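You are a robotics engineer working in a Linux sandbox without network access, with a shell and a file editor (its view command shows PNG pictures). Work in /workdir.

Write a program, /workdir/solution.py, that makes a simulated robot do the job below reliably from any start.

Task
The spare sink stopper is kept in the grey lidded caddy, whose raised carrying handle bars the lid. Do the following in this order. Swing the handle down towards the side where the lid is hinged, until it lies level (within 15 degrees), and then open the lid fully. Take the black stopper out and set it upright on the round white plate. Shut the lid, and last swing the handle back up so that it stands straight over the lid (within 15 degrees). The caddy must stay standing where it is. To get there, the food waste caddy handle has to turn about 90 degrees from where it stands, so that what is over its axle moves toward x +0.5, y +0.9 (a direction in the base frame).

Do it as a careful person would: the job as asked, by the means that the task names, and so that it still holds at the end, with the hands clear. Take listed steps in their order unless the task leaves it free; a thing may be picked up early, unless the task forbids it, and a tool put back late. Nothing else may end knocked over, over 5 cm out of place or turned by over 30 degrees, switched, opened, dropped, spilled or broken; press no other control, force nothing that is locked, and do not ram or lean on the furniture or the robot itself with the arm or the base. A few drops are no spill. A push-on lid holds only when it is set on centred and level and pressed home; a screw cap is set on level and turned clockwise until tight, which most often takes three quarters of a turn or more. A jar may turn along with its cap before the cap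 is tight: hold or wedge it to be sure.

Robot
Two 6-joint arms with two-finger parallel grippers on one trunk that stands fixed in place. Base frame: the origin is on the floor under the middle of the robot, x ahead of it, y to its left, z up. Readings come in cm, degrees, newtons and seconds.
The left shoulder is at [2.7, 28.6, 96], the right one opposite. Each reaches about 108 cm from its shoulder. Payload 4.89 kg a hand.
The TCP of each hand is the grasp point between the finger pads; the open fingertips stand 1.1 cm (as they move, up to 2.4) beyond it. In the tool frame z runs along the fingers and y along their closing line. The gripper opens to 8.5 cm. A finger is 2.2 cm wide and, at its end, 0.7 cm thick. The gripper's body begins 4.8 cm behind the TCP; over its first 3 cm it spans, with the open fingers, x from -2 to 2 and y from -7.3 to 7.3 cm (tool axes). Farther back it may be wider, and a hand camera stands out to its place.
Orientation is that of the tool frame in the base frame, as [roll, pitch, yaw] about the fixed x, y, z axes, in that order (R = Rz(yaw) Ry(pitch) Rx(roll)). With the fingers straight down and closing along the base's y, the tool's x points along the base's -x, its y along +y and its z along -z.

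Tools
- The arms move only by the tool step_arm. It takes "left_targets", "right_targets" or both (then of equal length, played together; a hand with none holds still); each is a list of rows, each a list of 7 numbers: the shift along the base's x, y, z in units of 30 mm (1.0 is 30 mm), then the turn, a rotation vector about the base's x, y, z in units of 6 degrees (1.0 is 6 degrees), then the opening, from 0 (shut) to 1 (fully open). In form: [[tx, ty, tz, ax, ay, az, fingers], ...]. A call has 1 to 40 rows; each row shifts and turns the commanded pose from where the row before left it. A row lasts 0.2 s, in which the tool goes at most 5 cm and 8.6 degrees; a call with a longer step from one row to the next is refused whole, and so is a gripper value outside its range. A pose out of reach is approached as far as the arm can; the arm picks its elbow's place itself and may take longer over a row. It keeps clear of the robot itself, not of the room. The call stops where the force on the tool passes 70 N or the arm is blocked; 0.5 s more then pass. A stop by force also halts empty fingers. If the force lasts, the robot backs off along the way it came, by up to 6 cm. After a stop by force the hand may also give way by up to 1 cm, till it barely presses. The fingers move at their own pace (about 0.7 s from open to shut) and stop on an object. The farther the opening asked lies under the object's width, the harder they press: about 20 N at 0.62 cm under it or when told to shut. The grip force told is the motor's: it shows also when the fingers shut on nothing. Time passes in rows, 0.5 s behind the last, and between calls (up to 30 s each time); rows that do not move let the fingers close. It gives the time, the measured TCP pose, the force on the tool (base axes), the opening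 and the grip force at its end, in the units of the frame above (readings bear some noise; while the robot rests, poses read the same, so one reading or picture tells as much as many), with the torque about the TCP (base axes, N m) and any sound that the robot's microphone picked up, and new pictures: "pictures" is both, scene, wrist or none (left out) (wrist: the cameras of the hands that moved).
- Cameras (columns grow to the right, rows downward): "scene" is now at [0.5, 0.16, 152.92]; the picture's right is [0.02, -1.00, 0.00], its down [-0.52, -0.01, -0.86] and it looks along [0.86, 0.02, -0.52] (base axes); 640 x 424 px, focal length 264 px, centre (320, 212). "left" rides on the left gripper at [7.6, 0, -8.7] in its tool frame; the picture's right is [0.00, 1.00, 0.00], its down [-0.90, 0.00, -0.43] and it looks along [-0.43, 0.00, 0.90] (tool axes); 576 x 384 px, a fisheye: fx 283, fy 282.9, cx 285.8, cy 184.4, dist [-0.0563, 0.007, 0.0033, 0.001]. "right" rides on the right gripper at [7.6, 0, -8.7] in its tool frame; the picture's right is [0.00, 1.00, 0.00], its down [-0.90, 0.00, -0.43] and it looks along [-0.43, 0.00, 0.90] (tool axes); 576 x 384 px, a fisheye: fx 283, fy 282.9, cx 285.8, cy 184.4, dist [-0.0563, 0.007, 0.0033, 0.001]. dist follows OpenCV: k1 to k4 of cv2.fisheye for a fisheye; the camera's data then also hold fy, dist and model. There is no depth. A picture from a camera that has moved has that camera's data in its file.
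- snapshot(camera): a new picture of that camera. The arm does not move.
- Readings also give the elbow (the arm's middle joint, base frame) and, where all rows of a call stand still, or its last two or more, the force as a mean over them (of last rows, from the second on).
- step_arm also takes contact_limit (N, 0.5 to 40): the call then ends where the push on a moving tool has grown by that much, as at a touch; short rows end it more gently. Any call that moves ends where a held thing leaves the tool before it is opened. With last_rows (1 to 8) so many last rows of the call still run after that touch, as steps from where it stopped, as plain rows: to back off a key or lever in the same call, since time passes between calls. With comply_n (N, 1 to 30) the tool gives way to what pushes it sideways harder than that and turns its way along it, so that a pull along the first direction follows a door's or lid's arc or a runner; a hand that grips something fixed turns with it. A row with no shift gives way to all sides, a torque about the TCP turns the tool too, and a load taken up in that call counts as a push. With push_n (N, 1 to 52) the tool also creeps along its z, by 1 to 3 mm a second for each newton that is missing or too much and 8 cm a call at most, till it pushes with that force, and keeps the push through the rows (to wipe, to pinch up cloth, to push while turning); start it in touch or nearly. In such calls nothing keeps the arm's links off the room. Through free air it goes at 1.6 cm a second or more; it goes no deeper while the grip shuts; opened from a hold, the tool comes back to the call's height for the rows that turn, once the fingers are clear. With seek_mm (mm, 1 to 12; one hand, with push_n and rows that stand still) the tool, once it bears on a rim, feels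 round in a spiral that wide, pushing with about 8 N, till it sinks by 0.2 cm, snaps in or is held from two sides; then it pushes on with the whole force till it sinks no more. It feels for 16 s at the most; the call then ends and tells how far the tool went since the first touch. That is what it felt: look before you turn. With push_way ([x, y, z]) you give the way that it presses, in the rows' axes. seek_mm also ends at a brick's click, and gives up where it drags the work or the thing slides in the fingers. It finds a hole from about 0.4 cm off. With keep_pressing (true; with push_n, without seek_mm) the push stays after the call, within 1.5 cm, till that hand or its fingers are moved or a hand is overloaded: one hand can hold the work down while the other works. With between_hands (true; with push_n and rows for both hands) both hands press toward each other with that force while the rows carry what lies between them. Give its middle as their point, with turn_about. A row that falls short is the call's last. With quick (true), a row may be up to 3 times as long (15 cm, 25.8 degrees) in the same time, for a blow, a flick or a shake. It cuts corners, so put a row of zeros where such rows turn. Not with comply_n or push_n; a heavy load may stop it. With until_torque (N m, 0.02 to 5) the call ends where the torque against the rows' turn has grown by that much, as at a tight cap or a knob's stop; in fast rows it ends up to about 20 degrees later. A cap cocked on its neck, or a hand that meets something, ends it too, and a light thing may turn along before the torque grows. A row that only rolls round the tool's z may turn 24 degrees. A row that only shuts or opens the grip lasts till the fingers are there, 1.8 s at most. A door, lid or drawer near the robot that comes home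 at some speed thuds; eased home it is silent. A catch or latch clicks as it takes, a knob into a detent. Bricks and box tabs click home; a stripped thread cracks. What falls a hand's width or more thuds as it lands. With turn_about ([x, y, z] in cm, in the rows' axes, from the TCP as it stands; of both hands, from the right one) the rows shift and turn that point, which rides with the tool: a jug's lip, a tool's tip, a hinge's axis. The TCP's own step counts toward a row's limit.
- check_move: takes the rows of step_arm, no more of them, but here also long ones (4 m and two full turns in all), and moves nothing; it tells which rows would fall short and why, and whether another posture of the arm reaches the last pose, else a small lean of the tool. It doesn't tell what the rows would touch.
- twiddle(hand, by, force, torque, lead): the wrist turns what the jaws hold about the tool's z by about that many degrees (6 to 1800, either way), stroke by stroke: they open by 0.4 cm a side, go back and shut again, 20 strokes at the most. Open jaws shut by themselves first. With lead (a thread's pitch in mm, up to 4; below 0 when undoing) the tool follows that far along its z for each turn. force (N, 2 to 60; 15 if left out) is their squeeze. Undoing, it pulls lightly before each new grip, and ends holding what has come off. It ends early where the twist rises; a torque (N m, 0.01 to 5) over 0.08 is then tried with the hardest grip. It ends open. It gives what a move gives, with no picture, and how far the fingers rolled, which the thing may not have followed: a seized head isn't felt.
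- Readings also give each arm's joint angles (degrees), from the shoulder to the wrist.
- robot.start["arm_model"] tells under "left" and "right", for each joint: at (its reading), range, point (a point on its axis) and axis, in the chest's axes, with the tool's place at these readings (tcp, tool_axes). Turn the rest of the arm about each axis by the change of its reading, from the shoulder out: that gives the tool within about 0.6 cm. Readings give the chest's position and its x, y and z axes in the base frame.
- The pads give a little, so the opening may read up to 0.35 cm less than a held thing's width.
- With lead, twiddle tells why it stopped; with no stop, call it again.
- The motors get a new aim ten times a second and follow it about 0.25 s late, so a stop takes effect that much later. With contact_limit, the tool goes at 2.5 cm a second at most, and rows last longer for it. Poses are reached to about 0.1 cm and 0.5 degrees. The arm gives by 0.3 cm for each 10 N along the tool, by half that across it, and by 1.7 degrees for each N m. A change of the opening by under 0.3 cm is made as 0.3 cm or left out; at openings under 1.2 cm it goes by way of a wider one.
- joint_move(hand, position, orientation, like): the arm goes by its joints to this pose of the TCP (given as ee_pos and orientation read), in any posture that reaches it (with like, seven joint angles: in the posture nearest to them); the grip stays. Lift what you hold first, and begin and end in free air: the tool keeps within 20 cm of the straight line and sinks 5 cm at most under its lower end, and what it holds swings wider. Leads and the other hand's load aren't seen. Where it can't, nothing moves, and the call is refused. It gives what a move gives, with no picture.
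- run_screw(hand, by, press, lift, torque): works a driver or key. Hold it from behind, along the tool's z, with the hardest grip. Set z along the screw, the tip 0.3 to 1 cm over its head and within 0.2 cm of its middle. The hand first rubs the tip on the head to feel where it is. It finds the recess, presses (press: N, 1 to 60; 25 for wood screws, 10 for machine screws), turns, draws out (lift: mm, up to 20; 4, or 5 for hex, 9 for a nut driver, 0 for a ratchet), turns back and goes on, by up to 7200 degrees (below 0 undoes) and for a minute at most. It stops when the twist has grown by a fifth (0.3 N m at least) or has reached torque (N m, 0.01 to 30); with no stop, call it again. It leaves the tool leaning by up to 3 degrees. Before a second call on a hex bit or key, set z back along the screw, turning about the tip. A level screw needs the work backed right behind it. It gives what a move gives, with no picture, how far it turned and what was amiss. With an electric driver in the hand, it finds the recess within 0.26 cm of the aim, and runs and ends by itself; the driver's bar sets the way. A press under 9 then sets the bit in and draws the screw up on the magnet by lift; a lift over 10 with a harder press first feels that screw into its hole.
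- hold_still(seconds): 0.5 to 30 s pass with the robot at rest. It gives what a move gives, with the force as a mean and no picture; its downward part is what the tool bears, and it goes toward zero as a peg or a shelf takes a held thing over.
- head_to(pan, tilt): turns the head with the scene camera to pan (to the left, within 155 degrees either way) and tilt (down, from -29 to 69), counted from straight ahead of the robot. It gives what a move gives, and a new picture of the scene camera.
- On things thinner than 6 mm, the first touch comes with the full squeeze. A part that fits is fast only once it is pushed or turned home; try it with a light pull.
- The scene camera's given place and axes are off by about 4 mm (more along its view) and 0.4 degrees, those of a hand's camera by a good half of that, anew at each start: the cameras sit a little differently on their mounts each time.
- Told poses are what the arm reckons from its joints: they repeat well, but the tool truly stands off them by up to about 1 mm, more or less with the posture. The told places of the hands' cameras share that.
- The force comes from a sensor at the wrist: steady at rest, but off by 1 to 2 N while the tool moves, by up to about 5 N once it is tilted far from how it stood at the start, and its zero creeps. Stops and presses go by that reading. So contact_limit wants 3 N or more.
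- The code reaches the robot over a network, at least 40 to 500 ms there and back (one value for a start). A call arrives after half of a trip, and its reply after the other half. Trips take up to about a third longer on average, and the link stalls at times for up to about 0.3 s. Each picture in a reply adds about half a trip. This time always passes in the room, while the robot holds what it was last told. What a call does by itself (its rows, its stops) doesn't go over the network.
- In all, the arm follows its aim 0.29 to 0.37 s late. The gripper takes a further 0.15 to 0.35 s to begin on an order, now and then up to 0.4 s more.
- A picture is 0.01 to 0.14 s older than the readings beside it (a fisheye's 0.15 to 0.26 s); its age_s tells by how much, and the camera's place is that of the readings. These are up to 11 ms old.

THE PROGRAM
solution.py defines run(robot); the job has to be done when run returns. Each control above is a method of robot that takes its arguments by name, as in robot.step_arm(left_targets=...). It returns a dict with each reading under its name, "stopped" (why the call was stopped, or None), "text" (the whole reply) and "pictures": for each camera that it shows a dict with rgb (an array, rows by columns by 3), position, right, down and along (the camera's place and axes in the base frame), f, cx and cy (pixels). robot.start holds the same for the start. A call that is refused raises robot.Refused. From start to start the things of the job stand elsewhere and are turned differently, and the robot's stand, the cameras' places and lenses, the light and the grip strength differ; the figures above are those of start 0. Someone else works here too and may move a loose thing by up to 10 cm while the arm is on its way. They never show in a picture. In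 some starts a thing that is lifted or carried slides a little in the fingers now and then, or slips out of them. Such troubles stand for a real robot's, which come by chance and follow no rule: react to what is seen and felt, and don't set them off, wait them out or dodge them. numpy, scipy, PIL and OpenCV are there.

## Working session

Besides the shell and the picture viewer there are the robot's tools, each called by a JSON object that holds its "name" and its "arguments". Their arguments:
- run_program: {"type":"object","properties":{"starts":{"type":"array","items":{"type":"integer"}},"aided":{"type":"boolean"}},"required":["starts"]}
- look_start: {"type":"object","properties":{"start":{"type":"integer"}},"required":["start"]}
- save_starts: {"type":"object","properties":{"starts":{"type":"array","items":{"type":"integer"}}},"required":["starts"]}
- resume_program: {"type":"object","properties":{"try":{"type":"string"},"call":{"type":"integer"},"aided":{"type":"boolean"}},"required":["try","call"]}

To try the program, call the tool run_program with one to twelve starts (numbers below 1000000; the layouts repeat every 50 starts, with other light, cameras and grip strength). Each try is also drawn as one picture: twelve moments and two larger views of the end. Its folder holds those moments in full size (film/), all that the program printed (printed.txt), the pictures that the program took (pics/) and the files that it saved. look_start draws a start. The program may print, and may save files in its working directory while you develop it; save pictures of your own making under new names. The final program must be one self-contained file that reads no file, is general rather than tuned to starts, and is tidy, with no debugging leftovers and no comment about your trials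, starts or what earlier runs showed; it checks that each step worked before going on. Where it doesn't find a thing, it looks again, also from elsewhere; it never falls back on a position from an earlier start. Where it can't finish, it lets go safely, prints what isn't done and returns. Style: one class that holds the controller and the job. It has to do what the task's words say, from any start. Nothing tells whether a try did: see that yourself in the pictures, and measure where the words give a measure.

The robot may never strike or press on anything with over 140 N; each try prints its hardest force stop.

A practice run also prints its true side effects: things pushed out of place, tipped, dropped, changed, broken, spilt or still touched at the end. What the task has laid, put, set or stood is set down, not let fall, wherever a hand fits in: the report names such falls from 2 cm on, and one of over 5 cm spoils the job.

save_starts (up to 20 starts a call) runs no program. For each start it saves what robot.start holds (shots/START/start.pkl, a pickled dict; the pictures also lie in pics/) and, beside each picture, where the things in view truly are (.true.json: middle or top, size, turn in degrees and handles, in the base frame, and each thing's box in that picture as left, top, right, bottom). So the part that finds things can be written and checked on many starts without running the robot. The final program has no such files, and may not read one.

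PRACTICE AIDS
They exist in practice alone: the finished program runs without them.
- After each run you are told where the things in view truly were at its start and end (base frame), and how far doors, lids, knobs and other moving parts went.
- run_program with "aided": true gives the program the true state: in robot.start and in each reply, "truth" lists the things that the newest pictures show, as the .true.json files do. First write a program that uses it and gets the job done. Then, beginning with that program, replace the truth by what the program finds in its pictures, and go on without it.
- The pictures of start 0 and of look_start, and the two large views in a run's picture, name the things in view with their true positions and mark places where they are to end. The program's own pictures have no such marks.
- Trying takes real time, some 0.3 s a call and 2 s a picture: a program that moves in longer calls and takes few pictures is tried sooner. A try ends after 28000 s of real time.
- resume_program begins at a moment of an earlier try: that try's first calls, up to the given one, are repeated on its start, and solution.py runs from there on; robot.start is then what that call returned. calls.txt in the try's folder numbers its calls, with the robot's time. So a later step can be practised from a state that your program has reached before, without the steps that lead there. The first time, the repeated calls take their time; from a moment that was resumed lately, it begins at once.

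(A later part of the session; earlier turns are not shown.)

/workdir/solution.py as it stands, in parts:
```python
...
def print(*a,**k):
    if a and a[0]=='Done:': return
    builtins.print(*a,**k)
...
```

{"name": "run_program", "arguments": {"starts": [72,73,74,75,76,77,78,79,80,81,82,83], "aided": true}}

```text
start 72: the program ran to its end; ended at 172 s after 83 calls; force stops 0; side effects: none; picture: runs/027_start72/film.png
truly, at the start (base frame, cm): food waste caddy handle middle [67.0, 15.0, 116.9], turned to 0.0 degrees (shut -94.0, open 94.0); food waste caddy lid middle [67.0, 14.9, 111.0], turned to -0.0 degrees (shut 0.0, open 108.0); side plate middle [71.3, -14.7, 92.5], turned 107.0 degrees
truly, at the end (base frame, cm): food waste caddy handle middle [67.0, 14.9, 116.9], turned to -0.0 degrees (shut -94.0, open 94.0); food waste caddy lid middle [66.9, 14.8, 111.0], turned to -0.0 degrees (shut 0.0, open 108.0); sink stopper middle [71.2, -15.0, 93.1], turned -65.0 degrees; side plate middle [71.3, -14.7, 92.5], turned 107.0 degrees; food waste caddy middle [66.9, 14.9, 100.9], turned -29.0 degrees
truly, parts that move: food waste caddy handle turns from -94 (shut) to 94 (open) degrees: 0 at the start, -94 to 0 on the way, -0 at the end; food waste caddy lid turns from 0 (shut) to 108 (open) degrees: -0 at the start, -0 to 108 on the way, -0 at the end; spray bottle trigger turns from 0 (shut) to 20 (open) degrees: -0 at the start, -0 to -0 on the way, -0 at the end; kettle lid turns from 0 (shut) to 82 (open) degrees: -0 at the start, -0 to -0 on the way, -0 at the end; kettle switch turns from 0 (shut) to 14 (open) degrees: 0 at the start, 0 to 0 on the way, 0 at the end

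start 73: the program ran to its end; ended at 223 s after 97 calls; force stops 0; side effects: none; picture: runs/027_start73/film.png
truly, at the start (base frame, cm): food waste caddy handle middle [67.0, 10.0, 116.9], turned to 0.0 degrees (shut -94.0, open 94.0); food waste caddy lid middle [67.0, 9.9, 111.0], turned to -0.0 degrees (shut 0.0, open 108.0); side plate middle [54.3, -25.3, 92.5], turned 124.0 degrees
truly, at the end (base frame, cm): food waste caddy handle middle [67.0, 9.9, 116.9], turned to -0.0 degrees (shut -94.0, open 94.0); food waste caddy lid middle [66.9, 9.9, 111.0], turned to -0.0 degrees (shut 0.0, open 108.0); sink stopper middle [54.6, -24.8, 93.1], turned -65.0 degrees; side plate middle [54.3, -25.3, 92.5], turned 124.0 degrees; food waste caddy middle [67.0, 9.9, 100.9], turned -30.0 degrees
truly, parts that move: food waste caddy handle turns from -94 (shut) to 94 (open) degrees: 0 at the start, -94 to 0 on the way, -0 at the end; food waste caddy lid turns from 0 (shut) to 108 (open) degrees: -0 at the start, -0 to 108 on the way, -0 at the end; spray bottle trigger turns from 0 (shut) to 20 (open) degrees: -0 at the start, -0 to -0 on the way, -0 at the end; kettle lid turns from 0 (shut) to 82 (open) degrees: -0 at the start, -0 to -0 on the way, -0 at the end; kettle switch turns from 0 (shut) to 14 (open) degrees: 0 at the start, 0 to 0 on the way, 0 at the end
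Setback: the fingers missed the stopper

start 74: the program ran to its end; ended at 215 s after 95 calls; force stops 0; side effects: none; picture: runs/027_start74/film.png
truly, at the start (base frame, cm): food waste caddy handle middle [57.0, 15.0, 116.9], turned to 0.0 degrees (shut -94.0, open 94.0); food waste caddy lid middle [57.0, 14.9, 111.0], turned to -0.0 degrees (shut 0.0, open 108.0); side plate middle [43.1, -22.1, 92.5], turned 12.0 degrees
truly, at the end (base frame, cm): food waste caddy handle middle [57.0, 14.9, 116.9], turned to 0.1 degrees (shut -94.0, open 94.0); food waste caddy lid middle [56.9, 14.8, 111.0], turned to -0.0 degrees (shut 0.0, open 108.0); sink stopper middle [42.7, -22.3, 93.1], turned -66.0 degrees; side plate middle [43.1, -22.1, 92.5], turned 12.0 degrees; food waste caddy middle [57.0, 14.9, 100.9], turned -30.0 degrees
truly, parts that move: food waste caddy handle turns from -94 (shut) to 94 (open) degrees: 0 at the start, -94 to 0.1 on the way, 0.1 at the end; food waste caddy lid turns from 0 (shut) to 108 (open) degrees: -0 at the start, -0 to 108 on the way, -0 at the end; spray bottle trigger turns from 0 (shut) to 20 (open) degrees: -0 at the start, -0 to -0 on the way, -0 at the end; kettle lid turns from 0 (shut) to 82 (open) degrees: -0 at the start, -0 to -0 on the way, -0 at the end; kettle switch turns from 0 (shut) to 14 (open) degrees: 0 at the start, 0 to 0 on the way, 0 at the end
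Setback: the fingers missed the stopper

start 75: the program ran to its end; ended at 171 s after 83 calls; force stops 0; side effects: none; picture: runs/027_start75/film.png
truly, at the start (base frame, cm): food waste caddy handle middle [62.0, 5.0, 116.9], turned to 0.0 degrees (shut -94.0, open 94.0); food waste caddy lid middle [61.9, 4.9, 111.0], turned to -0.0 degrees (shut 0.0, open 108.0); side plate middle [68.1, -24.5, 92.5], turned -94.0 degrees
truly, at the end (base frame, cm): food waste caddy handle middle [62.0, 4.9, 116.9], turned to 0.1 degrees (shut -94.0, open 94.0); food waste caddy lid middle [61.9, 4.9, 111.0], turned to -0.0 degrees (shut 0.0, open 108.0); sink stopper middle [68.8, -23.6, 93.1], turned -65.0 degrees; side plate middle [68.1, -24.5, 92.5], turned -94.0 degrees; food waste caddy middle [62.0, 4.9, 100.9], turned -30.0 degrees
truly, parts that move: food waste caddy handle turns from -94 (shut) to 94 (open) degrees: 0 at the start, -94 to 0.1 on the way, 0.1 at the end; food waste caddy lid turns from 0 (shut) to 108 (open) degrees: -0 at the start, -0 to 108 on the way, -0 at the end; spray bottle trigger turns from 0 (shut) to 20 (open) degrees: -0 at the start, -0 to -0 on the way, -0 at the end; kettle lid turns from 0 (shut) to 82 (open) degrees: -0 at the start, -0 to -0 on the way, -0 at the end; kettle switch turns from 0 (shut) to 14 (open) degrees: 0 at the start, 0 to 0 on the way, 0 at the end

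start 76: the program ran to its end; ended at 190 s after 83 calls; force stops 0; side effects: none; picture: runs/027_start76/film.png
truly, at the start (base frame, cm): food waste caddy handle middle [62.0, 10.0, 116.9], turned to 0.0 degrees (shut -94.0, open 94.0); food waste caddy lid middle [62.0, 9.9, 111.0], turned to -0.0 degrees (shut 0.0, open 108.0); side plate middle [46.6, -27.4, 92.5], turned -45.0 degrees
truly, at the end (base frame, cm): food waste caddy handle middle [62.0, 10.0, 116.9], turned to -0.5 degrees (shut -94.0, open 94.0); food waste caddy lid middle [61.9, 9.8, 111.0], turned to -0.0 degrees (shut 0.0, open 108.0); sink stopper middle [46.4, -27.4, 93.1], turned -65.0 degrees; side plate middle [46.6, -27.4, 92.5], turned -45.0 degrees; food waste caddy middle [62.0, 9.9, 100.9], turned -30.0 degrees
truly, parts that move: food waste caddy handle turns from -94 (shut) to 94 (open) degrees: 0 at the start, -94 to 0 on the way, -0.5 at the end; food waste caddy lid turns from 0 (shut) to 108 (open) degrees: -0 at the start, -0 to 108 on the way, -0 at the end; spray bottle trigger turns from 0 (shut) to 20 (open) degrees: -0 at the start, -0 to -0 on the way, -0 at the end; kettle lid turns from 0 (shut) to 82 (open) degrees: -0 at the start, -0 to -0 on the way, -0 at the end; kettle switch turns from 0 (shut) to 14 (open) degrees: 0 at the start, 0 to 0 on the way, 0 at the end

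start 77: the program ran to its end; ended at 214 s after 83 calls; force stops 0; side effects: none; picture: runs/027_start77/film.png
truly, at the start (base frame, cm): food waste caddy handle middle [67.0, 5.0, 116.9], turned to 0.0 degrees (shut -94.0, open 94.0); food waste caddy lid middle [67.0, 4.9, 111.0], turned to -0.0 degrees (shut 0.0, open 108.0); side plate middle [52.8, -34.0, 92.5], turned -7.0 degrees
truly, at the end (base frame, cm): food waste caddy handle middle [67.0, 5.0, 116.9], turned to 0.1 degrees (shut -94.0, open 94.0); food waste caddy lid middle [66.9, 4.9, 111.0], turned to -0.0 degrees (shut 0.0, open 108.0); sink stopper middle [53.6, -33.5, 93.1], turned -65.0 degrees; side plate middle [52.8, -34.0, 92.5], turned -7.0 degrees; food waste caddy middle [67.0, 5.0, 100.9], turned -30.0 degrees
truly, parts that move: food waste caddy handle turns from -94 (shut) to 94 (open) degrees: 0 at the start, -94 to 0.1 on the way, 0.1 at the end; food waste caddy lid turns from 0 (shut) to 108 (open) degrees: -0 at the start, -0 to 108 on the way, -0 at the end; spray bottle trigger turns from 0 (shut) to 20 (open) degrees: -0 at the start, -0 to -0 on the way, -0 at the end; kettle lid turns from 0 (shut) to 82 (open) degrees: -0 at the start, -0 to -0 on the way, -0 at the end; kettle switch turns from 0 (shut) to 14 (open) degrees: 0 at the start, 0 to 0 on the way, 0 at the end

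start 78: the program ran to its end; ended at 172 s after 85 calls; force stops 0; side effects: none; picture: runs/027_start78/film.png
truly, at the start (base frame, cm): food waste caddy handle middle [62.0, 5.0, 116.9], turned to 0.0 degrees (shut -94.0, open 94.0); food waste caddy lid middle [62.0, 4.9, 111.0], turned to -0.0 degrees (shut 0.0, open 108.0); side plate middle [59.9, -29.0, 92.5], turned 4.0 degrees
truly, at the end (base frame, cm): food waste caddy handle middle [62.0, 5.1, 116.9], turned to -1.4 degrees (shut -94.0, open 94.0); food waste caddy lid middle [61.9, 4.8, 111.0], turned to -0.0 degrees (shut 0.0, open 108.0); sink stopper middle [60.4, -28.8, 93.1], turned -65.0 degrees; side plate middle [59.9, -29.0, 92.5], turned 4.0 degrees; food waste caddy middle [61.9, 4.9, 100.9], turned -29.0 degrees
truly, parts that move: food waste caddy handle turns from -94 (shut) to 94 (open) degrees: 0 at the start, -94 to 0 on the way, -1.4 at the end; food waste caddy lid turns from 0 (shut) to 108 (open) degrees: -0 at the start, -0 to 108 on the way, -0 at the end; spray bottle trigger turns from 0 (shut) to 20 (open) degrees: -0 at the start, -0 to -0 on the way, -0 at the end; kettle lid turns from 0 (shut) to 82 (open) degrees: -0 at the start, -0 to -0 on the way, -0 at the end; kettle switch turns from 0 (shut) to 14 (open) degrees: 0 at the start, 0 to 0 on the way, 0 at the end

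start 79: the program ran to its end; ended at 176 s after 83 calls; force stops 0; side effects: none; picture: runs/027_start79/film.png
truly, at the start (base frame, cm): food waste caddy handle middle [62.0, 10.0, 116.9], turned to 0.0 degrees (shut -94.0, open 94.0); food waste caddy lid middle [62.0, 9.9, 111.0], turned to -0.0 degrees (shut 0.0, open 108.0); side plate middle [47.9, -29.4, 92.5], turned -40.0 degrees
truly, at the end (base frame, cm): food waste caddy handle middle [62.0, 10.1, 116.9], turned to -1.3 degrees (shut -94.0, open 94.0); food waste caddy lid middle [61.9, 9.8, 111.0], turned to -0.0 degrees (shut 0.0, open 108.0); sink stopper middle [47.6, -29.2, 93.1], turned -65.0 degrees; side plate middle [47.9, -29.4, 92.5], turned -40.0 degrees; food waste caddy middle [61.9, 9.9, 100.9], turned -30.0 degrees
truly, parts that move: food waste caddy handle turns from -94 (shut) to 94 (open) degrees: 0 at the start, -94 to 0 on the way, -1.3 at the end; food waste caddy lid turns from 0 (shut) to 108 (open) degrees: -0 at the start, -0 to 108 on the way, -0 at the end; spray bottle trigger turns from 0 (shut) to 20 (open) degrees: -0 at the start, -0 to -0 on the way, -0 at the end; kettle lid turns from 0 (shut) to 82 (open) degrees: -0 at the start, -0 to -0 on the way, -0 at the end; kettle switch turns from 0 (shut) to 14 (open) degrees: 0 at the start, 0 to 0 on the way, 0 at the end

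start 80: the program ran to its end; ended at 197 s after 83 calls; force stops 0; side effects: none; picture: runs/027_start80/film.png
truly, at the start (base frame, cm): food waste caddy handle middle [57.0, 5.0, 116.9], turned to 0.0 degrees (shut -94.0, open 94.0); food waste caddy lid middle [57.0, 4.9, 111.0], turned to -0.0 degrees (shut 0.0, open 108.0); side plate middle [47.2, -24.1, 92.5], turned 44.0 degrees
truly, at the end (base frame, cm): food waste caddy handle middle [57.0, 5.1, 116.9], turned to -1.2 degrees (shut -94.0, open 94.0); food waste caddy lid middle [56.9, 4.8, 111.0], turned to -0.0 degrees (shut 0.0, open 108.0); sink stopper middle [46.8, -23.7, 93.1], turned -65.0 degrees; side plate middle [47.2, -24.1, 92.5], turned 44.0 degrees; food waste caddy middle [56.9, 4.9, 100.9], turned -30.0 degrees
truly, parts that move: food waste caddy handle turns from -94 (shut) to 94 (open) degrees: 0 at the start, -94 to 0 on the way, -1.2 at the end; food waste caddy lid turns from 0 (shut) to 108 (open) degrees: -0 at the start, -0 to 108 on the way, -0 at the end; spray bottle trigger turns from 0 (shut) to 20 (open) degrees: -0 at the start, -0 to -0 on the way, -0 at the end; kettle lid turns from 0 (shut) to 82 (open) degrees: -0 at the start, -0 to -0 on the way, -0 at the end; kettle switch turns from 0 (shut) to 14 (open) degrees: 0 at the start, 0 to 0 on the way, 0 at the end
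#65 ['heard: thud']

start 81: the program ran to its end; ended at 171 s after 83 calls; force stops 0; side effects: none; picture: runs/027_start81/film.png
truly, at the start (base frame, cm): food waste caddy handle middle [62.0, 15.0, 116.9], turned to 0.0 degrees (shut -94.0, open 94.0); food waste caddy lid middle [62.0, 14.9, 111.0], turned to -0.0 degrees (shut 0.0, open 108.0); side plate middle [47.3, -22.5, 92.5], turned -160.0 degrees
truly, at the end (base frame, cm): food waste caddy handle middle [62.0, 15.0, 116.9], turned to -0.7 degrees (shut -94.0, open 94.0); food waste caddy lid middle [61.9, 14.8, 111.0], turned to -0.0 degrees (shut 0.0, open 108.0); sink stopper middle [47.3, -22.5, 93.1], turned -65.0 degrees; side plate middle [47.3, -22.5, 92.5], turned -160.0 degrees; food waste caddy middle [62.0, 14.9, 100.9], turned -30.0 degrees
truly, parts that move: food waste caddy handle turns from -94 (shut) to 94 (open) degrees: 0 at the start, -94 to 0 on the way, -0.7 at the end; food waste caddy lid turns from 0 (shut) to 108 (open) degrees: -0 at the start, -0 to 108 on the way, -0 at the end; spray bottle trigger turns from 0 (shut) to 20 (open) degrees: -0 at the start, -0 to -0 on the way, -0 at the end; kettle lid turns from 0 (shut) to 82 (open) degrees: -0 at the start, -0 to -0 on the way, -0 at the end; kettle switch turns from 0 (shut) to 14 (open) degrees: 0 at the start, 0 to 0 on the way, 0 at the end

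start 82: the program ran to its end; ended at 172 s after 83 calls; force stops 0; side effects: none; picture: runs/027_start82/film.png
truly, at the start (base frame, cm): food waste caddy handle middle [67.0, 10.0, 116.9], turned to 0.0 degrees (shut -94.0, open 94.0); food waste caddy lid middle [67.0, 9.9, 111.0], turned to -0.0 degrees (shut 0.0, open 108.0); side plate middle [52.3, -16.2, 92.5], turned -2.0 degrees
truly, at the end (base frame, cm): food waste caddy handle middle [67.1, 10.0, 116.9], turned to -0.8 degrees (shut -94.0, open 94.0); food waste caddy lid middle [66.9, 9.9, 111.0], turned to -0.0 degrees (shut 0.0, open 108.0); sink stopper middle [52.4, -16.3, 93.1], turned -65.0 degrees; side plate middle [52.3, -16.2, 92.5], turned -2.0 degrees; food waste caddy middle [67.0, 9.9, 100.9], turned -30.0 degrees
truly, parts that move: food waste caddy handle turns from -94 (shut) to 94 (open) degrees: 0 at the start, -94 to 0 on the way, -0.8 at the end; food waste caddy lid turns from 0 (shut) to 108 (open) degrees: -0 at the start, -0 to 108 on the way, -0 at the end; spray bottle trigger turns from 0 (shut) to 20 (open) degrees: -0 at the start, -0 to -0 on the way, -0 at the end; kettle lid turns from 0 (shut) to 82 (open) degrees: -0 at the start, -0 to -0 on the way, -0 at the end; kettle switch turns from 0 (shut) to 14 (open) degrees: 0 at the start, 0 to 0 on the way, 0 at the end; right base cupboard door turns from 0 (shut) to 108 (open) degrees: 0 at the start, 0 to 0 on the way, 0 at the end

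start 83: the program ran to its end; ended at 182 s after 83 calls; force stops 0; side effects: none; picture: runs/027_start83/film.png
truly, at the start (base frame, cm): food waste caddy handle middle [57.0, 10.0, 116.9], turned to 0.0 degrees (shut -94.0, open 94.0); food waste caddy lid middle [57.0, 9.9, 111.0], turned to -0.0 degrees (shut 0.0, open 108.0); side plate middle [42.3, -33.2, 92.5], turned 116.0 degrees
truly, at the end (base frame, cm): food waste caddy handle middle [57.0, 9.9, 116.9], turned to -0.1 degrees (shut -94.0, open 94.0); food waste caddy lid middle [56.9, 9.9, 111.0], turned to -0.0 degrees (shut 0.0, open 108.0); sink stopper middle [42.6, -33.1, 93.1], turned -65.0 degrees; side plate middle [42.3, -33.2, 92.5], turned 116.0 degrees; food waste caddy middle [57.0, 9.9, 100.9], turned -30.0 degrees
truly, parts that move: food waste caddy handle turns from -94 (shut) to 94 (open) degrees: 0 at the start, -94 to 0 on the way, -0.1 at the end; food waste caddy lid turns from 0 (shut) to 108 (open) degrees: -0 at the start, -0 to 108 on the way, -0 at the end; spray bottle trigger turns from 0 (shut) to 20 (open) degrees: -0 at the start, -0 to -0 on the way, -0 at the end; kettle lid turns from 0 (shut) to 82 (open) degrees: -0 at the start, -0 to -0 on the way, -0 at the end; kettle switch turns from 0 (shut) to 14 (open) degrees: 0 at the start, 0 to 0 on the way, 0 at the end
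```

```bash
cd /workdir; for s in 73 74; do echo == $s; grep -n "" runs/027_start$s/log.txt | sed -n '24,62p' | cut -c1-190; done; echo; grep -B3 -A2 thud runs/027_start80/log.txt | cut -c1-200; grep -A12 "stopper True" runs/027_start78/log.txt | head -30 | cut -c1-160
```

```text
== 73
24:#21 t=52.5 left n=8 p=[62.47, 7.31, 125.83] F=[-0.3, -0.9, 0.2] w=8.48/0.1 q=[22, 23, 0, 46, 74, 94, 42]  
25:  track True [0.81, 0.81, 0.81] [ 66.98   9.91  91.16 -29.75  94.14   0.03] err [ 0.03 -0.09 -0.34] true -94.0 -0.0 [67.0, 10.0, 107.5]
26:#23 t=58.4 left n=17 p=[58.91, -2.51, 110.87] F=[-2.3, 2.2, -0.5] w=2.99/0.0 q=[42, 32, 0, 104, 217, 132, 94]  
27:  place [ 68.18   9.91  91.16 -29.75] 0.2
28:  place [ 67.78   9.91  91.16 -35.75] 0.24
29:#26 t=61.6 left n=1 p=[60.44, 0.05, 110.98] F=[-2.4, 2.5, -1.4] w=2.99/0.0 q=[39, 31, 0, 106, 218, 129, 93]  
30:  place [ 68.18   9.91  91.16 -29.75] 0.19
31:  place [ 67.78   9.91  91.16 -35.75] 0.23
32:#29 t=71.7 left n=40 p=[70.74, 18.16, 130.45] F=[-2.4, 1.6, -2.0] w=2.99/0.0 q=[0, 3, 0, 92, 150, 63, 152]  
33:#30 t=74.5 left n=9 p=[74.39, 24.67, 129.32] F=[-2.7, 1.8, -2.2] w=2.99/0.0 q=[-12, 7, 0, 89, 143, 44, 158]  
34:#31 t=76.3 left n=4 p=[75.21, 25.93, 135.0] F=[-2.9, 1.6, -2.5] w=2.99/0.0 q=[-13, 8, 0, 81, 135, 44, 157]  
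35:#32 t=82.5 left n=25 p=[47.94, 19.21, 130.57] F=[-1.3, 0.8, -1.9] w=8.48/0.1 q=[11, -20, 0, 96, 110, 87, -4]  
36:  track True [0.68, 0.68, 0.69] [ 67.21   9.97  91.15 -29.46  94.44 108.79] err [ 0.2   0.08 -0.35] true -94.0 108.0 [67.0, 10.0, 107.5]
37:#34 t=86.3 left n=5 p=[46.92, 32.82, 131.66] F=[-1.6, -0.3, -1.2] w=8.48/0.0 q=[-17, -22, 0, 90, 85, 72, -44]  
38:#35 t=89.7 right n=12 p=[66.6, 10.03, 117.01] F=[0.6, 0.1, 1.0] w=3.96/0.1 q=[34, 38, 0, 40, 90, 98, -81]  
39:  round stopper_score [67.21 10.07 91.95] 0.68 [67.0, 10.0, 92.8] -90.0 0
40:  stopper True namespace(place=array([67.21, 10.07, 91.95]), fin=np.int64(90))
41:  attitude [-70.   4.   0.] 1.16
42:#37 t=92.6 right n=5 p=[66.95, 10.1, 109.03] F=[0.3, -0.1, 0.5] w=2.96/0.0 q=[32, 42, 0, 40, 87, 94, -78]  
43:  round stopper_score [67.21 10.17 91.95] 0.69 [67.0, 10.0, 92.8] -90.0 0
44:  stopper True namespace(place=array([67.21, 10.17, 91.95]), fin=np.int64(90))
45:  attitude [-70.   4.   0.] 1.07
46:#39 t=95.3 right n=4 p=[67.11, 10.35, 104.09] F=[-0.2, -0.3, 0.7] w=2.96/0.1 q=[32, 47, 0, 38, 84, 94, -78]  
47:  round stopper_score [67.11 10.27 91.95] 0.77 [67.0, 10.0, 92.8] -90.0 0
48:  stopper True namespace(place=array([67.11, 10.27, 91.95]), fin=np.int64(93))
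49:#41 t=99.4 right n=3 p=[67.13, 10.34, 97.96] F=[-0.2, -0.4, 0.2] w=2.96/0.1 q=[32, 47, 0, 48, 94, 94, -78]  
50:#42 t=102.4 right n=19 p=[67.09, 10.38, 95.42] F=[-0.3, -0.5, 0.5] w=2.96/0.0 q=[32, 47, 0, 51, 97, 94, -78] STOP stopped in row 11 (right hand): the force on the tool changed by as much 
51:#43 t=105.0 right n=5 p=[67.09, 10.38, 95.44] F=[0.0, -0.7, 0.1] w=0.0/18.0 q=[32, 47, 0, 51, 97, 94, -78]  
52:#44 t=107.6 right n=5 p=[67.09, 10.38, 95.44] F=[-0.1, -0.7, 0.1] w=2.48/0.1 q=[32, 47, 0, 51, 97, 94, -78]  
53:#45 t=111.0 right n=12 p=[66.57, 10.09, 116.98] F=[1.0, -0.4, 0.0] w=2.48/0.0 q=[32, 37, 0, 41, 91, 94, -78]  
54:#46 t=112.2 left n=1 p=[46.9, 32.9, 131.65] F=[-0.9, 0.3, -1.6] w=8.48/0.1 q=[-18, -22, 0, 90, 85, 72, -44]  
55:#47 t=114.1 right n=1 p=[66.63, 9.92, 116.94] F=[1.3, -0.2, 1.1] w=4.0/0.0 q=[34, 38, 0, 40, 90, 98, -82]  
56:  round stopper_score [70.21  9.87 91.95] 0.82 [70.0, 9.8, 92.8] -95.0 0
57:  stopper True namespace(place=array([70.21,  9.87, 91.95]), fin=np.int64(87))
58:  attitude [-75.   4.   8.] 0.86
59:#49 t=117.3 right n=6 p=[69.64, 9.86, 109.09] F=[0.8, -0.4, 0.5] w=2.99/0.0 q=[32, 40, 0, 46, 99, 96, -74]  
60:  round stopper_score [70.21  9.97 91.95] 0.81 [70.0, 9.8, 92.8] -95.0 0
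61:  stopper True namespace(place=array([70.21,  9.97, 91.95]), fin=np.int64(84))
62:  attitude [-75.   4.   8.] 0.89
== 74
24:#21 t=50.3 left n=8 p=[52.49, 12.26, 126.02] F=[0.8, 0.1, -0.2] w=8.52/0.1 q=[20, 6, 0, 68, 78, 94, 41]  
25:  track True [0.86, 0.86, 0.86] [ 57.    14.88  91.29 -30.16  93.54   0.22] err [ 0.06 -0.11 -0.21] true -94.0 -0.0 [57.0, 15.0, 107.5]
26:#23 t=56.2 left n=17 p=[48.85, 2.43, 111.09] F=[2.2, -1.8, -0.8] w=3.0/0.0 q=[47, 22, 0, 120, 223, 137, 95]  
27:  place [ 57.    14.88  91.29 -30.16] 0.3
28:  place [ 57.    14.88  91.29 -30.16] 0.3
29:#26 t=59.3 left n=2 p=[50.34, 5.15, 111.16] F=[1.9, -1.1, -1.5] w=3.0/0.0 q=[43, 21, 0, 123, 224, 133, 94]  
30:  place [ 57.    14.88  91.29 -30.16] 0.29
31:  place [ 57.    14.88  91.29 -30.16] 0.29
32:#29 t=69.2 left n=40 p=[60.8, 22.99, 130.56] F=[2.5, -0.8, -0.2] w=3.0/0.1 q=[-8, -13, 0, 107, 146, 57, 146]  
33:#30 t=72.0 left n=9 p=[64.59, 29.43, 129.35] F=[2.4, -0.7, -0.5] w=3.0/0.1 q=[-21, -8, 0, 103, 135, 38, 148]  
34:#31 t=73.9 left n=5 p=[65.3, 30.9, 135.18] F=[2.2, -0.7, -1.0] w=3.0/0.0 q=[-22, -7, 0, 94, 125, 37, 146]  
35:#32 t=79.8 left n=25 p=[38.03, 24.42, 130.71] F=[1.8, -0.8, -0.8] w=8.52/0.0 q=[1, -36, 0, 103, 100, 82, -12]  
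36:  track True [0.72, 0.73, 0.72] [ 57.13  14.91  91.27 -29.99  94.36 108.74] err [ 0.16 -0.02 -0.23] true -94.0 108.0 [57.0, 15.0, 107.5]
37:#34 t=83.5 left n=5 p=[37.04, 37.98, 131.81] F=[0.8, -0.5, -1.0] w=8.52/0.1 q=[-41, -36, 0, 92, 65, 66, -68]  
38:#35 t=86.9 right n=12 p=[56.49, 14.88, 117.03] F=[-0.2, 0.6, -0.2] w=3.99/0.0 q=[41, 31, 0, 50, 93, 98, -74]  
39:  round stopper_score [57.13 14.91 92.07] 0.72 [57.0, 15.0, 92.8] -90.0 0
40:  stopper True namespace(place=array([57.13, 14.91, 92.07]), fin=np.int64(90))
41:  attitude [-70.   4.   0.] 1.22
42:#37 t=89.6 right n=5 p=[56.91, 15.01, 109.12] F=[-0.2, 0.1, 0.2] w=3.0/0.0 q=[39, 36, 0, 51, 90, 94, -71]  
43:  round stopper_score [56.93 15.01 92.07] 0.73 [57.0, 15.0, 92.8] -90.0 0
44:  stopper True namespace(place=array([56.93, 15.01, 92.07]), fin=np.int64(90))
45:  attitude [-70.   4.   0.] 1.24
46:#39 t=92.2 right n=4 p=[56.88, 15.16, 104.15] F=[0.3, -0.1, 0.4] w=3.0/0.0 q=[40, 39, 0, 51, 89, 94, -70]  
47:  round stopper_score [56.83 15.11 92.07] 0.81 [57.0, 15.0, 92.8] -90.0 0
48:  stopper True namespace(place=array([56.83, 15.11, 92.07]), fin=np.int64(90))
49:#41 t=96.0 right n=2 p=[56.69, 15.22, 98.21] F=[-0.4, 1.1, 0.9] w=3.0/0.1 q=[40, 40, 0, 59, 98, 94, -70]  
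50:#42 t=99.1 right n=19 p=[56.76, 15.22, 95.48] F=[-0.4, 0.2, -0.1] w=3.0/0.2 q=[40, 41, 0, 61, 101, 94, -70] STOP stopped in row 12 (right hand): the force on the tool changed by as much a
51:#43 t=102.1 right n=5 p=[56.76, 15.23, 95.52] F=[-0.2, 0.1, -0.1] w=0.0/19.7 q=[40, 41, 0, 61, 101, 94, -70]  
52:#44 t=104.4 right n=5 p=[56.77, 15.23, 95.52] F=[0.0, 0.4, 0.3] w=2.49/0.1 q=[40, 41, 0, 61, 101, 94, -70]  
53:#45 t=107.7 right n=12 p=[56.29, 14.85, 117.09] F=[-0.4, 0.5, -0.8] w=2.49/0.0 q=[40, 30, 0, 52, 94, 94, -70]  
54:#46 t=108.8 left n=1 p=[37.03, 38.08, 131.78] F=[1.4, -0.9, -0.9] w=8.52/0.1 q=[-41, -36, 0, 92, 65, 66, -68]  
55:#47 t=110.7 right n=1 p=[56.6, 14.85, 117.12] F=[-0.2, 0.6, -0.5] w=3.99/0.0 q=[41, 31, 0, 50, 93, 98, -74]  
56:  round stopper_score [53.83 15.21 92.07] 0.5 [54.0, 15.2, 92.8] -91.0 0
57:  stopper True namespace(place=array([53.83, 15.21, 92.07]), fin=np.int64(90))
58:  attitude [-70.   0. -12.] 1.34
59:#49 t=114.1 right n=8 p=[54.15, 15.23, 109.08] F=[0.1, 0.0, 0.5] w=3.0/0.1 q=[38, 40, 0, 42, 76, 86, -72]  
60:  round stopper_score [53.83 15.31 92.07] 0.51 [54.0, 15.2, 92.8] -91.0 0
61:  stopper True namespace(place=array([53.83, 15.31, 92.07]), fin=np.int64(90))
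62:  attitude [-70.   0. -12.] 1.4

#62 t=147.5 left n=3 p=[64.48, 19.74, 129.57] F=[-2.4, 2.5, 0.7] w=3.0/0.1 q=[-8, -5, 0, 102, 147, 48, 162]  
  place [ 57.62   5.67  91.41 -30.08] 0.49
  place [ 57.82   5.87  91.41 -30.08] 0.47
#65 t=157.8 left n=40 p=[50.41, -4.77, 112.43] F=[-1.5, 2.0, 0.0] w=3.0/0.1 q=[51, 26, 0, 108, 211, 140, 102]  ['heard: thud']
#66 t=160.2 left n=7 p=[50.36, -4.87, 111.14] F=[-1.3, 2.0, 0.9] w=3.0/0.1 q=[52, 29, 0, 108, 216, 141, 97]  
#67 t=162.3 left n=6 p=[47.87, -9.02, 115.94] F=[-1.5, 2.0, -0.1] w=3.0/0.1 q=[56, 28, 0, 101, 207, 146, 98]  
  stopper True namespace(place=array([62.45,  5.34, 92.12]), fin=np.int64(93))
  attitude [-70.   2.   0.] 1.08
#37 t=81.0 right n=6 p=[62.23, 5.3, 109.18] F=[0.2, -0.2, 0.5] w=2.99/0.0 q=[30, 30, 0, 60, 95, 92, -79]  
  round stopper_score [62.25  5.34 92.12] 0.72 [62.0, 5.0, 92.8] -90.0 0
  stopper True namespace(place=array([62.25,  5.34, 92.12]), fin=np.int64(93))
  attitude [-70.   2.   0.] 1.18
#39 t=83.1 right n=4 p=[62.22, 5.38, 104.23] F=[0.1, 0.0, 0.3] w=2.99/0.1 q=[30, 34, 0, 61, 94, 92, -80]  
  round stopper_score [62.15  5.34 92.12] 0.8 [62.0, 5.0, 92.8] -90.0 0
  stopper True namespace(place=array([62.15,  5.34, 92.12]), fin=np.int64(93))
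#41 t=86.4 right n=3 p=[62.15, 5.39, 98.25] F=[0.0, -0.5, 0.3] w=2.99/0.0 q=[30, 35, 0, 68, 102, 92, -80]  
#42 t=89.5 right n=19 p=[62.15, 5.45, 95.11] F=[-0.3, -0.2, 0.9] w=2.99/0.2 q=[30, 36, 0, 70, 106, 92, -80] STOP stopped in row 13 (right hand): the force on th
#43 t=92.2 right n=5 p=[62.1, 5.43, 95.19] F=[-1.2, -0.5, 2.5] w=0.44/22.8 q=[30, 36, 0, 70, 106, 92, -80]  
#44 t=95.3 right n=12 p=[61.65, 5.13, 117.06] F=[0.1, 0.2, -0.9] w=0.39/22.6 q=[30, 24, 0, 61, 99, 92, -79]  
  attitude [-65.   2.   0.] 14.49
#45 t=100.2 right n=21 p=[61.49, -30.06, 104.31] F=[-0.3, 0.2, -0.4] w=0.39/22.7 q=[-1, 9, 0, 95, 105, 92, -116]  
  round plate_score [ 60.2  -28.6   93.22] 0.65 [59.9, -29.0, 92.5] 4.0 0
  attitude [-65.   2.   0.] 13.35
#47 t=101.5 right n=2 p=[60.16, -28.55, 104.23] F=[0.3, -0.3, -0.7] w=0.39/22.7 q=[1, 8, 0, 96, 105, 92, -114]  
  round plate_score [ 60.2  -28.6   93.22] 0.56 [59.9, -29.0, 92.5] 4.0 0
#49 t=102.8 right n=2 p=[60.16, -28.47, 100.19] F=[-0.1, -0.3, -0.6] w=0.39/22.6 q=[1, 10, 0, 100, 111, 92, -114]  
#50 t=104.2 right n=1 p=[60.19, -28.52, 98.25] F=[-0.3, -0.4, -0.3] w=0.39/22.2 q=[1, 11, 0, 102, 114, 92, -114]  
--
  stopper True namespace(place=array([ 60.7 , -28.5 ,  92.12]), fin=np.int64(114))
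#57 t=114.9 right n=4 p=[59.51, -28.28, 117.1] F=[-0.9, 0.3, -0.5] w=8.53/0.0 q=[4, -2, 0, 94, 109, 99, -112]  
#58 t=117.7 right n=10 p=[50.99, -26.43, 129.67] F=[0.4, -0.2, 0.4] w=8.53/0.1 q=[-18, -14, 0, 87, 75, 52, -87]  
#59 t=119.4 left n=5 p=[43.02, 14.45, 130.73] F=[0.6, -1.0, -0.1] w=8.53/0.0 q=[22, -21, 0, 96, 109, 94, 5]  
  track True [0.73, 0.74, 0.73] [ 62.13   5.    91.29 -29.91  94.37 108.83] err [ 0.11  0.06 -0.21] true -94.0 108.0 [62.0, 5.0, 107.5]
#61 t=126.5 left n=25 p=[70.26, 21.05, 135.18] F=[0.5, -2.5, 1.5] w=3.04/0.0 q=[-8, 2, 0, 87, 138, 47, 161]  
  place [ 62.73   4.4   91.29 -29.91] 0.52
  place [ 62.93   5.    91.29 -29.91] 0.52
```

```bash
cd /workdir; cp job.py solution.py; cp job.py job_v7.py; python - <<'E'
import ast,re
s=open('solution.py').read(); t=ast.parse(s)
names=[n.name for n in ast.walk(t) if isinstance(n,ast.FunctionDef)]
for n in t.body:
    if isinstance(n,ast.Assign):
        names+=[x.id for x in ast.walk(n.targets[0]) if isinstance(x,ast.Name)]
print('unused:',[n for n in names if len(re.findall(r'\b'+n+r'\b',s))<2])
print('classes:',[n.name for n in t.body if isinstance(n,ast.ClassDef)])
print(re.findall(r'.*(?:truth|open\(|pickle|debug|TODO|print\().*',s))
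print(max(map(len,s.split('\n'))), s.count('\n'))
E
```

```text
unused: ['__init__']
classes: ['CaddyJob']
['    def lid_open(self):', '            print("Could not draw back:", trouble)', '                print("Setback:", trouble)', '                print("Done:", steps.pop(0)[0])', '            print(f"Giving up, as {trouble}. Not done:", "; ".join(step[0] for step in steps))']
100 878
```

{"name": "run_program", "arguments": {"starts": [40,41,42,43,44,45,46,47,48,49], "aided": false}}

```text
start 40: the program ran to its end; ended at 185 s after 85 calls; force stops 0; side effects: none; picture: runs/028_start40/film.png
truly, at the start (base frame, cm): food waste caddy handle middle [62.0, 5.0, 116.9], turned to 0.0 degrees (shut -94.0, open 94.0); food waste caddy lid middle [62.0, 4.9, 111.0], turned to -0.0 degrees (shut 0.0, open 108.0); side plate middle [49.0, -42.1, 92.5], turned 129.0 degrees
truly, at the end (base frame, cm): food waste caddy handle middle [62.0, 5.0, 116.9], turned to -0.1 degrees (shut -94.0, open 94.0); food waste caddy lid middle [61.9, 4.9, 111.0], turned to -0.0 degrees (shut 0.0, open 108.0); sink stopper middle [49.3, -42.2, 93.1], turned -65.0 degrees; side plate middle [49.0, -42.1, 92.5], turned 129.0 degrees; food waste caddy middle [62.0, 4.9, 100.9], turned -30.0 degrees
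truly, parts that move: food waste caddy handle turns from -94 (shut) to 94 (open) degrees: 0 at the start, -94 to 0 on the way, -0.1 at the end; food waste caddy lid turns from 0 (shut) to 108 (open) degrees: -0 at the start, -0 to 108 on the way, -0 at the end; spray bottle trigger turns from 0 (shut) to 20 (open) degrees: -0 at the start, -0 to -0 on the way, -0 at the end; kettle lid turns from 0 (shut) to 82 (open) degrees: -0 at the start, -0 to -0 on the way, -0 at the end; kettle switch turns from 0 (shut) to 14 (open) degrees: 0 at the start, 0 to 0 on the way, 0 at the end
Done: swing the handle down
Done: open the lid
Done: set the stopper on the plate
Done: shut the lid
Done: swing the handle up

start 41: the program ran to its end; ended at 197 s after 83 calls; force stops 0; side effects: none; picture: runs/028_start41/film.png
truly, at the start (base frame, cm): food waste caddy handle middle [57.0, 10.0, 116.9], turned to 0.0 degrees (shut -94.0, open 94.0); food waste caddy lid middle [57.0, 9.9, 111.0], turned to -0.0 degrees (shut 0.0, open 108.0); side plate middle [44.4, -23.7, 92.5], turned 167.0 degrees
truly, at the end (base frame, cm): food waste caddy handle middle [57.0, 10.0, 116.9], turned to -0.5 degrees (shut -94.0, open 94.0); food waste caddy lid middle [56.9, 9.9, 111.0], turned to -0.0 degrees (shut 0.0, open 108.0); sink stopper middle [44.1, -23.5, 93.1], turned -65.0 degrees; side plate middle [44.4, -23.7, 92.5], turned 167.0 degrees; food waste caddy middle [57.0, 10.0, 100.9], turned -30.0 degrees
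truly, parts that move: food waste caddy handle turns from -94 (shut) to 94 (open) degrees: 0 at the start, -94 to 0 on the way, -0.5 at the end; food waste caddy lid turns from 0 (shut) to 108 (open) degrees: -0 at the start, -0 to 108 on the way, -0 at the end; spray bottle trigger turns from 0 (shut) to 20 (open) degrees: -0 at the start, -0 to -0 on the way, -0 at the end; kettle lid turns from 0 (shut) to 82 (open) degrees: -0 at the start, -0 to -0 on the way, -0 at the end; kettle switch turns from 0 (shut) to 14 (open) degrees: 0 at the start, 0 to 0 on the way, 0 at the end
Done: swing the handle down
Done: open the lid
Done: set the stopper on the plate
Done: shut the lid
Done: swing the handle up

start 42: the program ran to its end; ended at 175 s after 83 calls; force stops 0; side effects: none; picture: runs/028_start42/film.png
truly, at the start (base frame, cm): food waste caddy handle middle [67.0, 10.0, 116.9], turned to 0.0 degrees (shut -94.0, open 94.0); food waste caddy lid middle [66.9, 9.9, 111.0], turned to -0.0 degrees (shut 0.0, open 108.0); side plate middle [53.2, -27.9, 92.5], turned -84.0 degrees
truly, at the end (base frame, cm): food waste caddy handle middle [67.0, 10.0, 116.9], turned to -0.4 degrees (shut -94.0, open 94.0); food waste caddy lid middle [66.9, 9.9, 111.0], turned to -0.0 degrees (shut 0.0, open 108.0); sink stopper middle [53.4, -27.7, 93.1], turned -65.0 degrees; side plate middle [53.2, -27.9, 92.5], turned -84.0 degrees; food waste caddy middle [67.0, 10.0, 100.9], turned -30.0 degrees
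truly, parts that move: food waste caddy handle turns from -94 (shut) to 94 (open) degrees: 0 at the start, -94 to 0 on the way, -0.4 at the end; food waste caddy lid turns from 0 (shut) to 108 (open) degrees: -0 at the start, -0 to 108 on the way, -0 at the end; spray bottle trigger turns from 0 (shut) to 20 (open) degrees: -0 at the start, -0 to -0 on the way, -0 at the end; kettle lid turns from 0 (shut) to 82 (open) degrees: -0 at the start, -0 to -0 on the way, -0 at the end; kettle switch turns from 0 (shut) to 14 (open) degrees: 0 at the start, 0 to 0 on the way, 0 at the end
Done: swing the handle down
Done: open the lid
Done: set the stopper on the plate
Done: shut the lid
Done: swing the handle up

start 43: the program ran to its end; ended at 173 s after 85 calls; force stops 0; side effects: none; picture: runs/028_start43/film.png
truly, at the start (base frame, cm): food waste caddy handle middle [62.0, 15.0, 116.9], turned to 0.0 degrees (shut -94.0, open 94.0); food waste caddy lid middle [61.9, 14.9, 111.0], turned to -0.0 degrees (shut 0.0, open 108.0); side plate middle [60.0, -14.7, 92.5], turned 58.0 degrees
truly, at the end (base frame, cm): food waste caddy handle middle [62.0, 14.9, 116.9], turned to 0.2 degrees (shut -94.0, open 94.0); food waste caddy lid middle [61.9, 14.9, 111.0], turned to -0.0 degrees (shut 0.0, open 108.0); sink stopper middle [60.5, -14.1, 93.1], turned -65.0 degrees; side plate middle [60.0, -14.7, 92.5], turned 58.0 degrees; food waste caddy middle [62.0, 15.0, 100.9], turned -30.0 degrees
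truly, parts that move: food waste caddy handle turns from -94 (shut) to 94 (open) degrees: 0 at the start, -94 to 0.2 on the way, 0.2 at the end; food waste caddy lid turns from 0 (shut) to 108 (open) degrees: -0 at the start, -0 to 108 on the way, -0 at the end; spray bottle trigger turns from 0 (shut) to 20 (open) degrees: -0 at the start, -0 to -0 on the way, -0 at the end; kettle lid turns from 0 (shut) to 82 (open) degrees: -0 at the start, -0 to -0 on the way, -0 at the end; kettle switch turns from 0 (shut) to 14 (open) degrees: 0 at the start, 0 to 0 on the way, 0 at the end
Done: swing the handle down
Done: open the lid
Done: set the stopper on the plate
Done: shut the lid
Done: swing the handle up

start 44: the program ran to its end; ended at 170 s after 83 calls; force stops 0; side effects: none; picture: runs/028_start44/film.png
truly, at the start (base frame, cm): food waste caddy handle middle [62.0, 10.0, 116.9], turned to 0.0 degrees (shut -94.0, open 94.0); food waste caddy lid middle [61.9, 9.9, 111.0], turned to -0.0 degrees (shut 0.0, open 108.0); side plate middle [62.2, -23.3, 92.5], turned -8.0 degrees
truly, at the end (base frame, cm): food waste caddy handle middle [62.0, 10.0, 116.9], turned to -0.8 degrees (shut -94.0, open 94.0); food waste caddy lid middle [61.9, 9.8, 111.0], turned to -0.0 degrees (shut 0.0, open 108.0); sink stopper middle [62.3, -23.1, 93.1], turned -65.0 degrees; side plate middle [62.2, -23.3, 92.5], turned -8.0 degrees; food waste caddy middle [61.9, 9.9, 100.9], turned -29.0 degrees
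truly, parts that move: food waste caddy handle turns from -94 (shut) to 94 (open) degrees: 0 at the start, -94 to 0 on the way, -0.8 at the end; food waste caddy lid turns from 0 (shut) to 108 (open) degrees: -0 at the start, -0 to 108 on the way, -0 at the end; spray bottle trigger turns from 0 (shut) to 20 (open) degrees: -0 at the start, -0 to -0 on the way, -0 at the end; kettle lid turns from 0 (shut) to 82 (open) degrees: -0 at the start, -0 to -0 on the way, -0 at the end; kettle switch turns from 0 (shut) to 14 (open) degrees: 0 at the start, 0 to 0 on the way, 0 at the end
Done: swing the handle down
Done: open the lid
Done: set the stopper on the plate
Done: shut the lid
Done: swing the handle up

start 45: the program ran to its end; ended at 186 s after 83 calls; force stops 0; side effects: none; picture: runs/028_start45/film.png
truly, at the start (base frame, cm): food waste caddy handle middle [62.0, 15.0, 116.9], turned to 0.0 degrees (shut -94.0, open 94.0); food waste caddy lid middle [62.0, 14.9, 111.0], turned to -0.0 degrees (shut 0.0, open 108.0); side plate middle [48.8, -19.7, 92.5], turned 28.0 degrees
truly, at the end (base frame, cm): food waste caddy handle middle [62.1, 15.0, 116.9], turned to -0.7 degrees (shut -94.0, open 94.0); food waste caddy lid middle [61.9, 14.8, 111.0], turned to -0.0 degrees (shut 0.0, open 108.0); sink stopper middle [48.6, -19.2, 93.1], turned -65.0 degrees; side plate middle [48.8, -19.7, 92.5], turned 28.0 degrees; food waste caddy middle [62.0, 14.9, 100.9], turned -30.0 degrees
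truly, parts that move: food waste caddy handle turns from -94 (shut) to 94 (open) degrees: 0 at the start, -94 to 0 on the way, -0.7 at the end; food waste caddy lid turns from 0 (shut) to 108 (open) degrees: -0 at the start, -0 to 108 on the way, -0 at the end; spray bottle trigger turns from 0 (shut) to 20 (open) degrees: -0 at the start, -0 to -0 on the way, -0 at the end; kettle lid turns from 0 (shut) to 82 (open) degrees: -0 at the start, -0 to -0 on the way, -0 at the end; kettle switch turns from 0 (shut) to 14 (open) degrees: 0 at the start, 0 to 0 on the way, 0 at the end
Done: swing the handle down
Done: open the lid
Done: set the stopper on the plate
Done: shut the lid
Done: swing the handle up

start 46: the program ran to its end; ended at 201 s after 83 calls; force stops 0; side effects: none; picture: runs/028_start46/film.png
truly, at the start (base frame, cm): food waste caddy handle middle [67.0, 10.0, 116.9], turned to 0.0 degrees (shut -94.0, open 94.0); food waste caddy lid middle [67.0, 9.9, 111.0], turned to -0.0 degrees (shut 0.0, open 108.0); side plate middle [59.1, -22.6, 92.5], turned 165.0 degrees
truly, at the end (base frame, cm): food waste caddy handle middle [66.9, 9.9, 116.9], turned to 0.2 degrees (shut -94.0, open 94.0); food waste caddy lid middle [66.9, 9.8, 111.0], turned to -0.0 degrees (shut 0.0, open 108.0); sink stopper middle [58.9, -22.3, 93.1], turned -65.0 degrees; side plate middle [59.1, -22.6, 92.5], turned 165.0 degrees; food waste caddy middle [66.9, 9.9, 100.9], turned -30.0 degrees
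truly, parts that move: food waste caddy handle turns from -94 (shut) to 94 (open) degrees: 0 at the start, -94 to 0.2 on the way, 0.2 at the end; food waste caddy lid turns from 0 (shut) to 108 (open) degrees: -0 at the start, -0 to 108 on the way, -0 at the end; kettle lid turns from 0 (shut) to 82 (open) degrees: -0 at the start, -0 to -0 on the way, -0 at the end; spray bottle trigger turns from 0 (shut) to 20 (open) degrees: -0 at the start, -0 to -0 on the way, -0 at the end; kettle switch turns from 0 (shut) to 14 (open) degrees: 0 at the start, 0 to 0 on the way, 0 at the end
Done: swing the handle down
Done: open the lid
Done: set the stopper on the plate
Done: shut the lid
Done: swing the handle up

start 47: the program ran to its end; ended at 178 s after 83 calls; force stops 0; side effects: none; picture: runs/028_start47/film.png
truly, at the start (base frame, cm): food waste caddy handle middle [67.0, 10.0, 116.9], turned to 0.0 degrees (shut -94.0, open 94.0); food waste caddy lid middle [67.0, 9.9, 111.0], turned to -0.0 degrees (shut 0.0, open 108.0); side plate middle [54.3, -37.7, 92.5], turned 53.0 degrees
truly, at the end (base frame, cm): food waste caddy handle middle [67.1, 10.1, 116.9], turned to -1.5 degrees (shut -94.0, open 94.0); food waste caddy lid middle [66.9, 9.8, 111.0], turned to -0.0 degrees (shut 0.0, open 108.0); sink stopper middle [54.1, -37.7, 93.1], turned -65.0 degrees; side plate middle [54.3, -37.7, 92.5], turned 53.0 degrees; food waste caddy middle [66.9, 9.9, 100.9], turned -29.0 degrees
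truly, parts that move: food waste caddy handle turns from -94 (shut) to 94 (open) degrees: 0 at the start, -94 to 0 on the way, -1.5 at the end; food waste caddy lid turns from 0 (shut) to 108 (open) degrees: -0 at the start, -0 to 108 on the way, -0 at the end; spray bottle trigger turns from 0 (shut) to 20 (open) degrees: -0 at the start, -0 to -0 on the way, -0 at the end; kettle lid turns from 0 (shut) to 82 (open) degrees: -0 at the start, -0 to -0 on the way, -0 at the end; kettle switch turns from 0 (shut) to 14 (open) degrees: 0 at the start, 0 to 0 on the way, 0 at the end
Done: swing the handle down
Done: open the lid
Done: set the stopper on the plate
Done: shut the lid
Done: swing the handle up

start 48: the program ran to its end; ended at 183 s after 83 calls; force stops 0; side effects: none; picture: runs/028_start48/film.png
truly, at the start (base frame, cm): food waste caddy handle middle [62.0, 5.0, 116.9], turned to 0.0 degrees (shut -94.0, open 94.0); food waste caddy lid middle [62.0, 4.9, 111.0], turned to -0.0 degrees (shut 0.0, open 108.0); side plate middle [51.5, -22.6, 92.5], turned 84.0 degrees
truly, at the end (base frame, cm): food waste caddy handle middle [62.1, 5.1, 116.9], turned to -0.8 degrees (shut -94.0, open 94.0); food waste caddy lid middle [61.9, 4.9, 111.0], turned to -0.0 degrees (shut 0.0, open 108.0); sink stopper middle [51.9, -21.9, 93.1], turned -65.0 degrees; side plate middle [51.5, -22.6, 92.5], turned 84.0 degrees; food waste caddy middle [62.0, 4.9, 100.9], turned -30.0 degrees
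truly, parts that move: food waste caddy handle turns from -94 (shut) to 94 (open) degrees: 0 at the start, -94 to 0 on the way, -0.8 at the end; food waste caddy lid turns from 0 (shut) to 108 (open) degrees: -0 at the start, -0 to 108 on the way, -0 at the end; spray bottle trigger turns from 0 (shut) to 20 (open) degrees: -0 at the start, -0 to -0 on the way, -0 at the end; kettle lid turns from 0 (shut) to 82 (open) degrees: -0 at the start, -0 to -0 on the way, -0 at the end; kettle switch turns from 0 (shut) to 14 (open) degrees: 0 at the start, 0 to 0 on the way, 0 at the end; right base cupboard door turns from 0 (shut) to 108 (open) degrees: 0 at the start, 0 to 0 on the way, 0 at the end
Done: swing the handle down
Done: open the lid
Done: set the stopper on the plate
Done: shut the lid
Done: swing the handle up

start 49: the program ran to its end; ended at 183 s after 83 calls; force stops 0; side effects: none; picture: runs/028_start49/film.png
truly, at the start (base frame, cm): food waste caddy handle middle [62.0, 5.0, 116.9], turned to 0.0 degrees (shut -94.0, open 94.0); food waste caddy lid middle [62.0, 4.9, 111.0], turned to -0.0 degrees (shut 0.0, open 108.0); side plate middle [50.0, -35.3, 92.5], turned -79.0 degrees
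truly, at the end (base frame, cm): food waste caddy handle middle [62.1, 5.1, 116.9], turned to -1.3 degrees (shut -94.0, open 94.0); food waste caddy lid middle [61.9, 4.8, 111.0], turned to -0.0 degrees (shut 0.0, open 108.0); sink stopper middle [50.1, -35.4, 93.1], turned -65.0 degrees; side plate middle [50.0, -35.3, 92.5], turned -79.0 degrees; food waste caddy middle [61.9, 4.9, 100.9], turned -30.0 degrees
truly, parts that move: food waste caddy handle turns from -94 (shut) to 94 (open) degrees: 0 at the start, -94 to 0 on the way, -1.3 at the end; food waste caddy lid turns from 0 (shut) to 108 (open) degrees: -0 at the start, -0 to 108 on the way, -0 at the end; spray bottle trigger turns from 0 (shut) to 20 (open) degrees: -0 at the start, -0 to -0 on the way, -0 at the end; kettle lid turns from 0 (shut) to 82 (open) degrees: -0 at the start, -0 to -0 on the way, -0 at the end; kettle switch turns from 0 (shut) to 14 (open) degrees: 0 at the start, 0 to 0 on the way, 0 at the end
Done: swing the handle down
Done: open the lid
Done: set the stopper on the plate
Done: shut the lid
Done: swing the handle up
```

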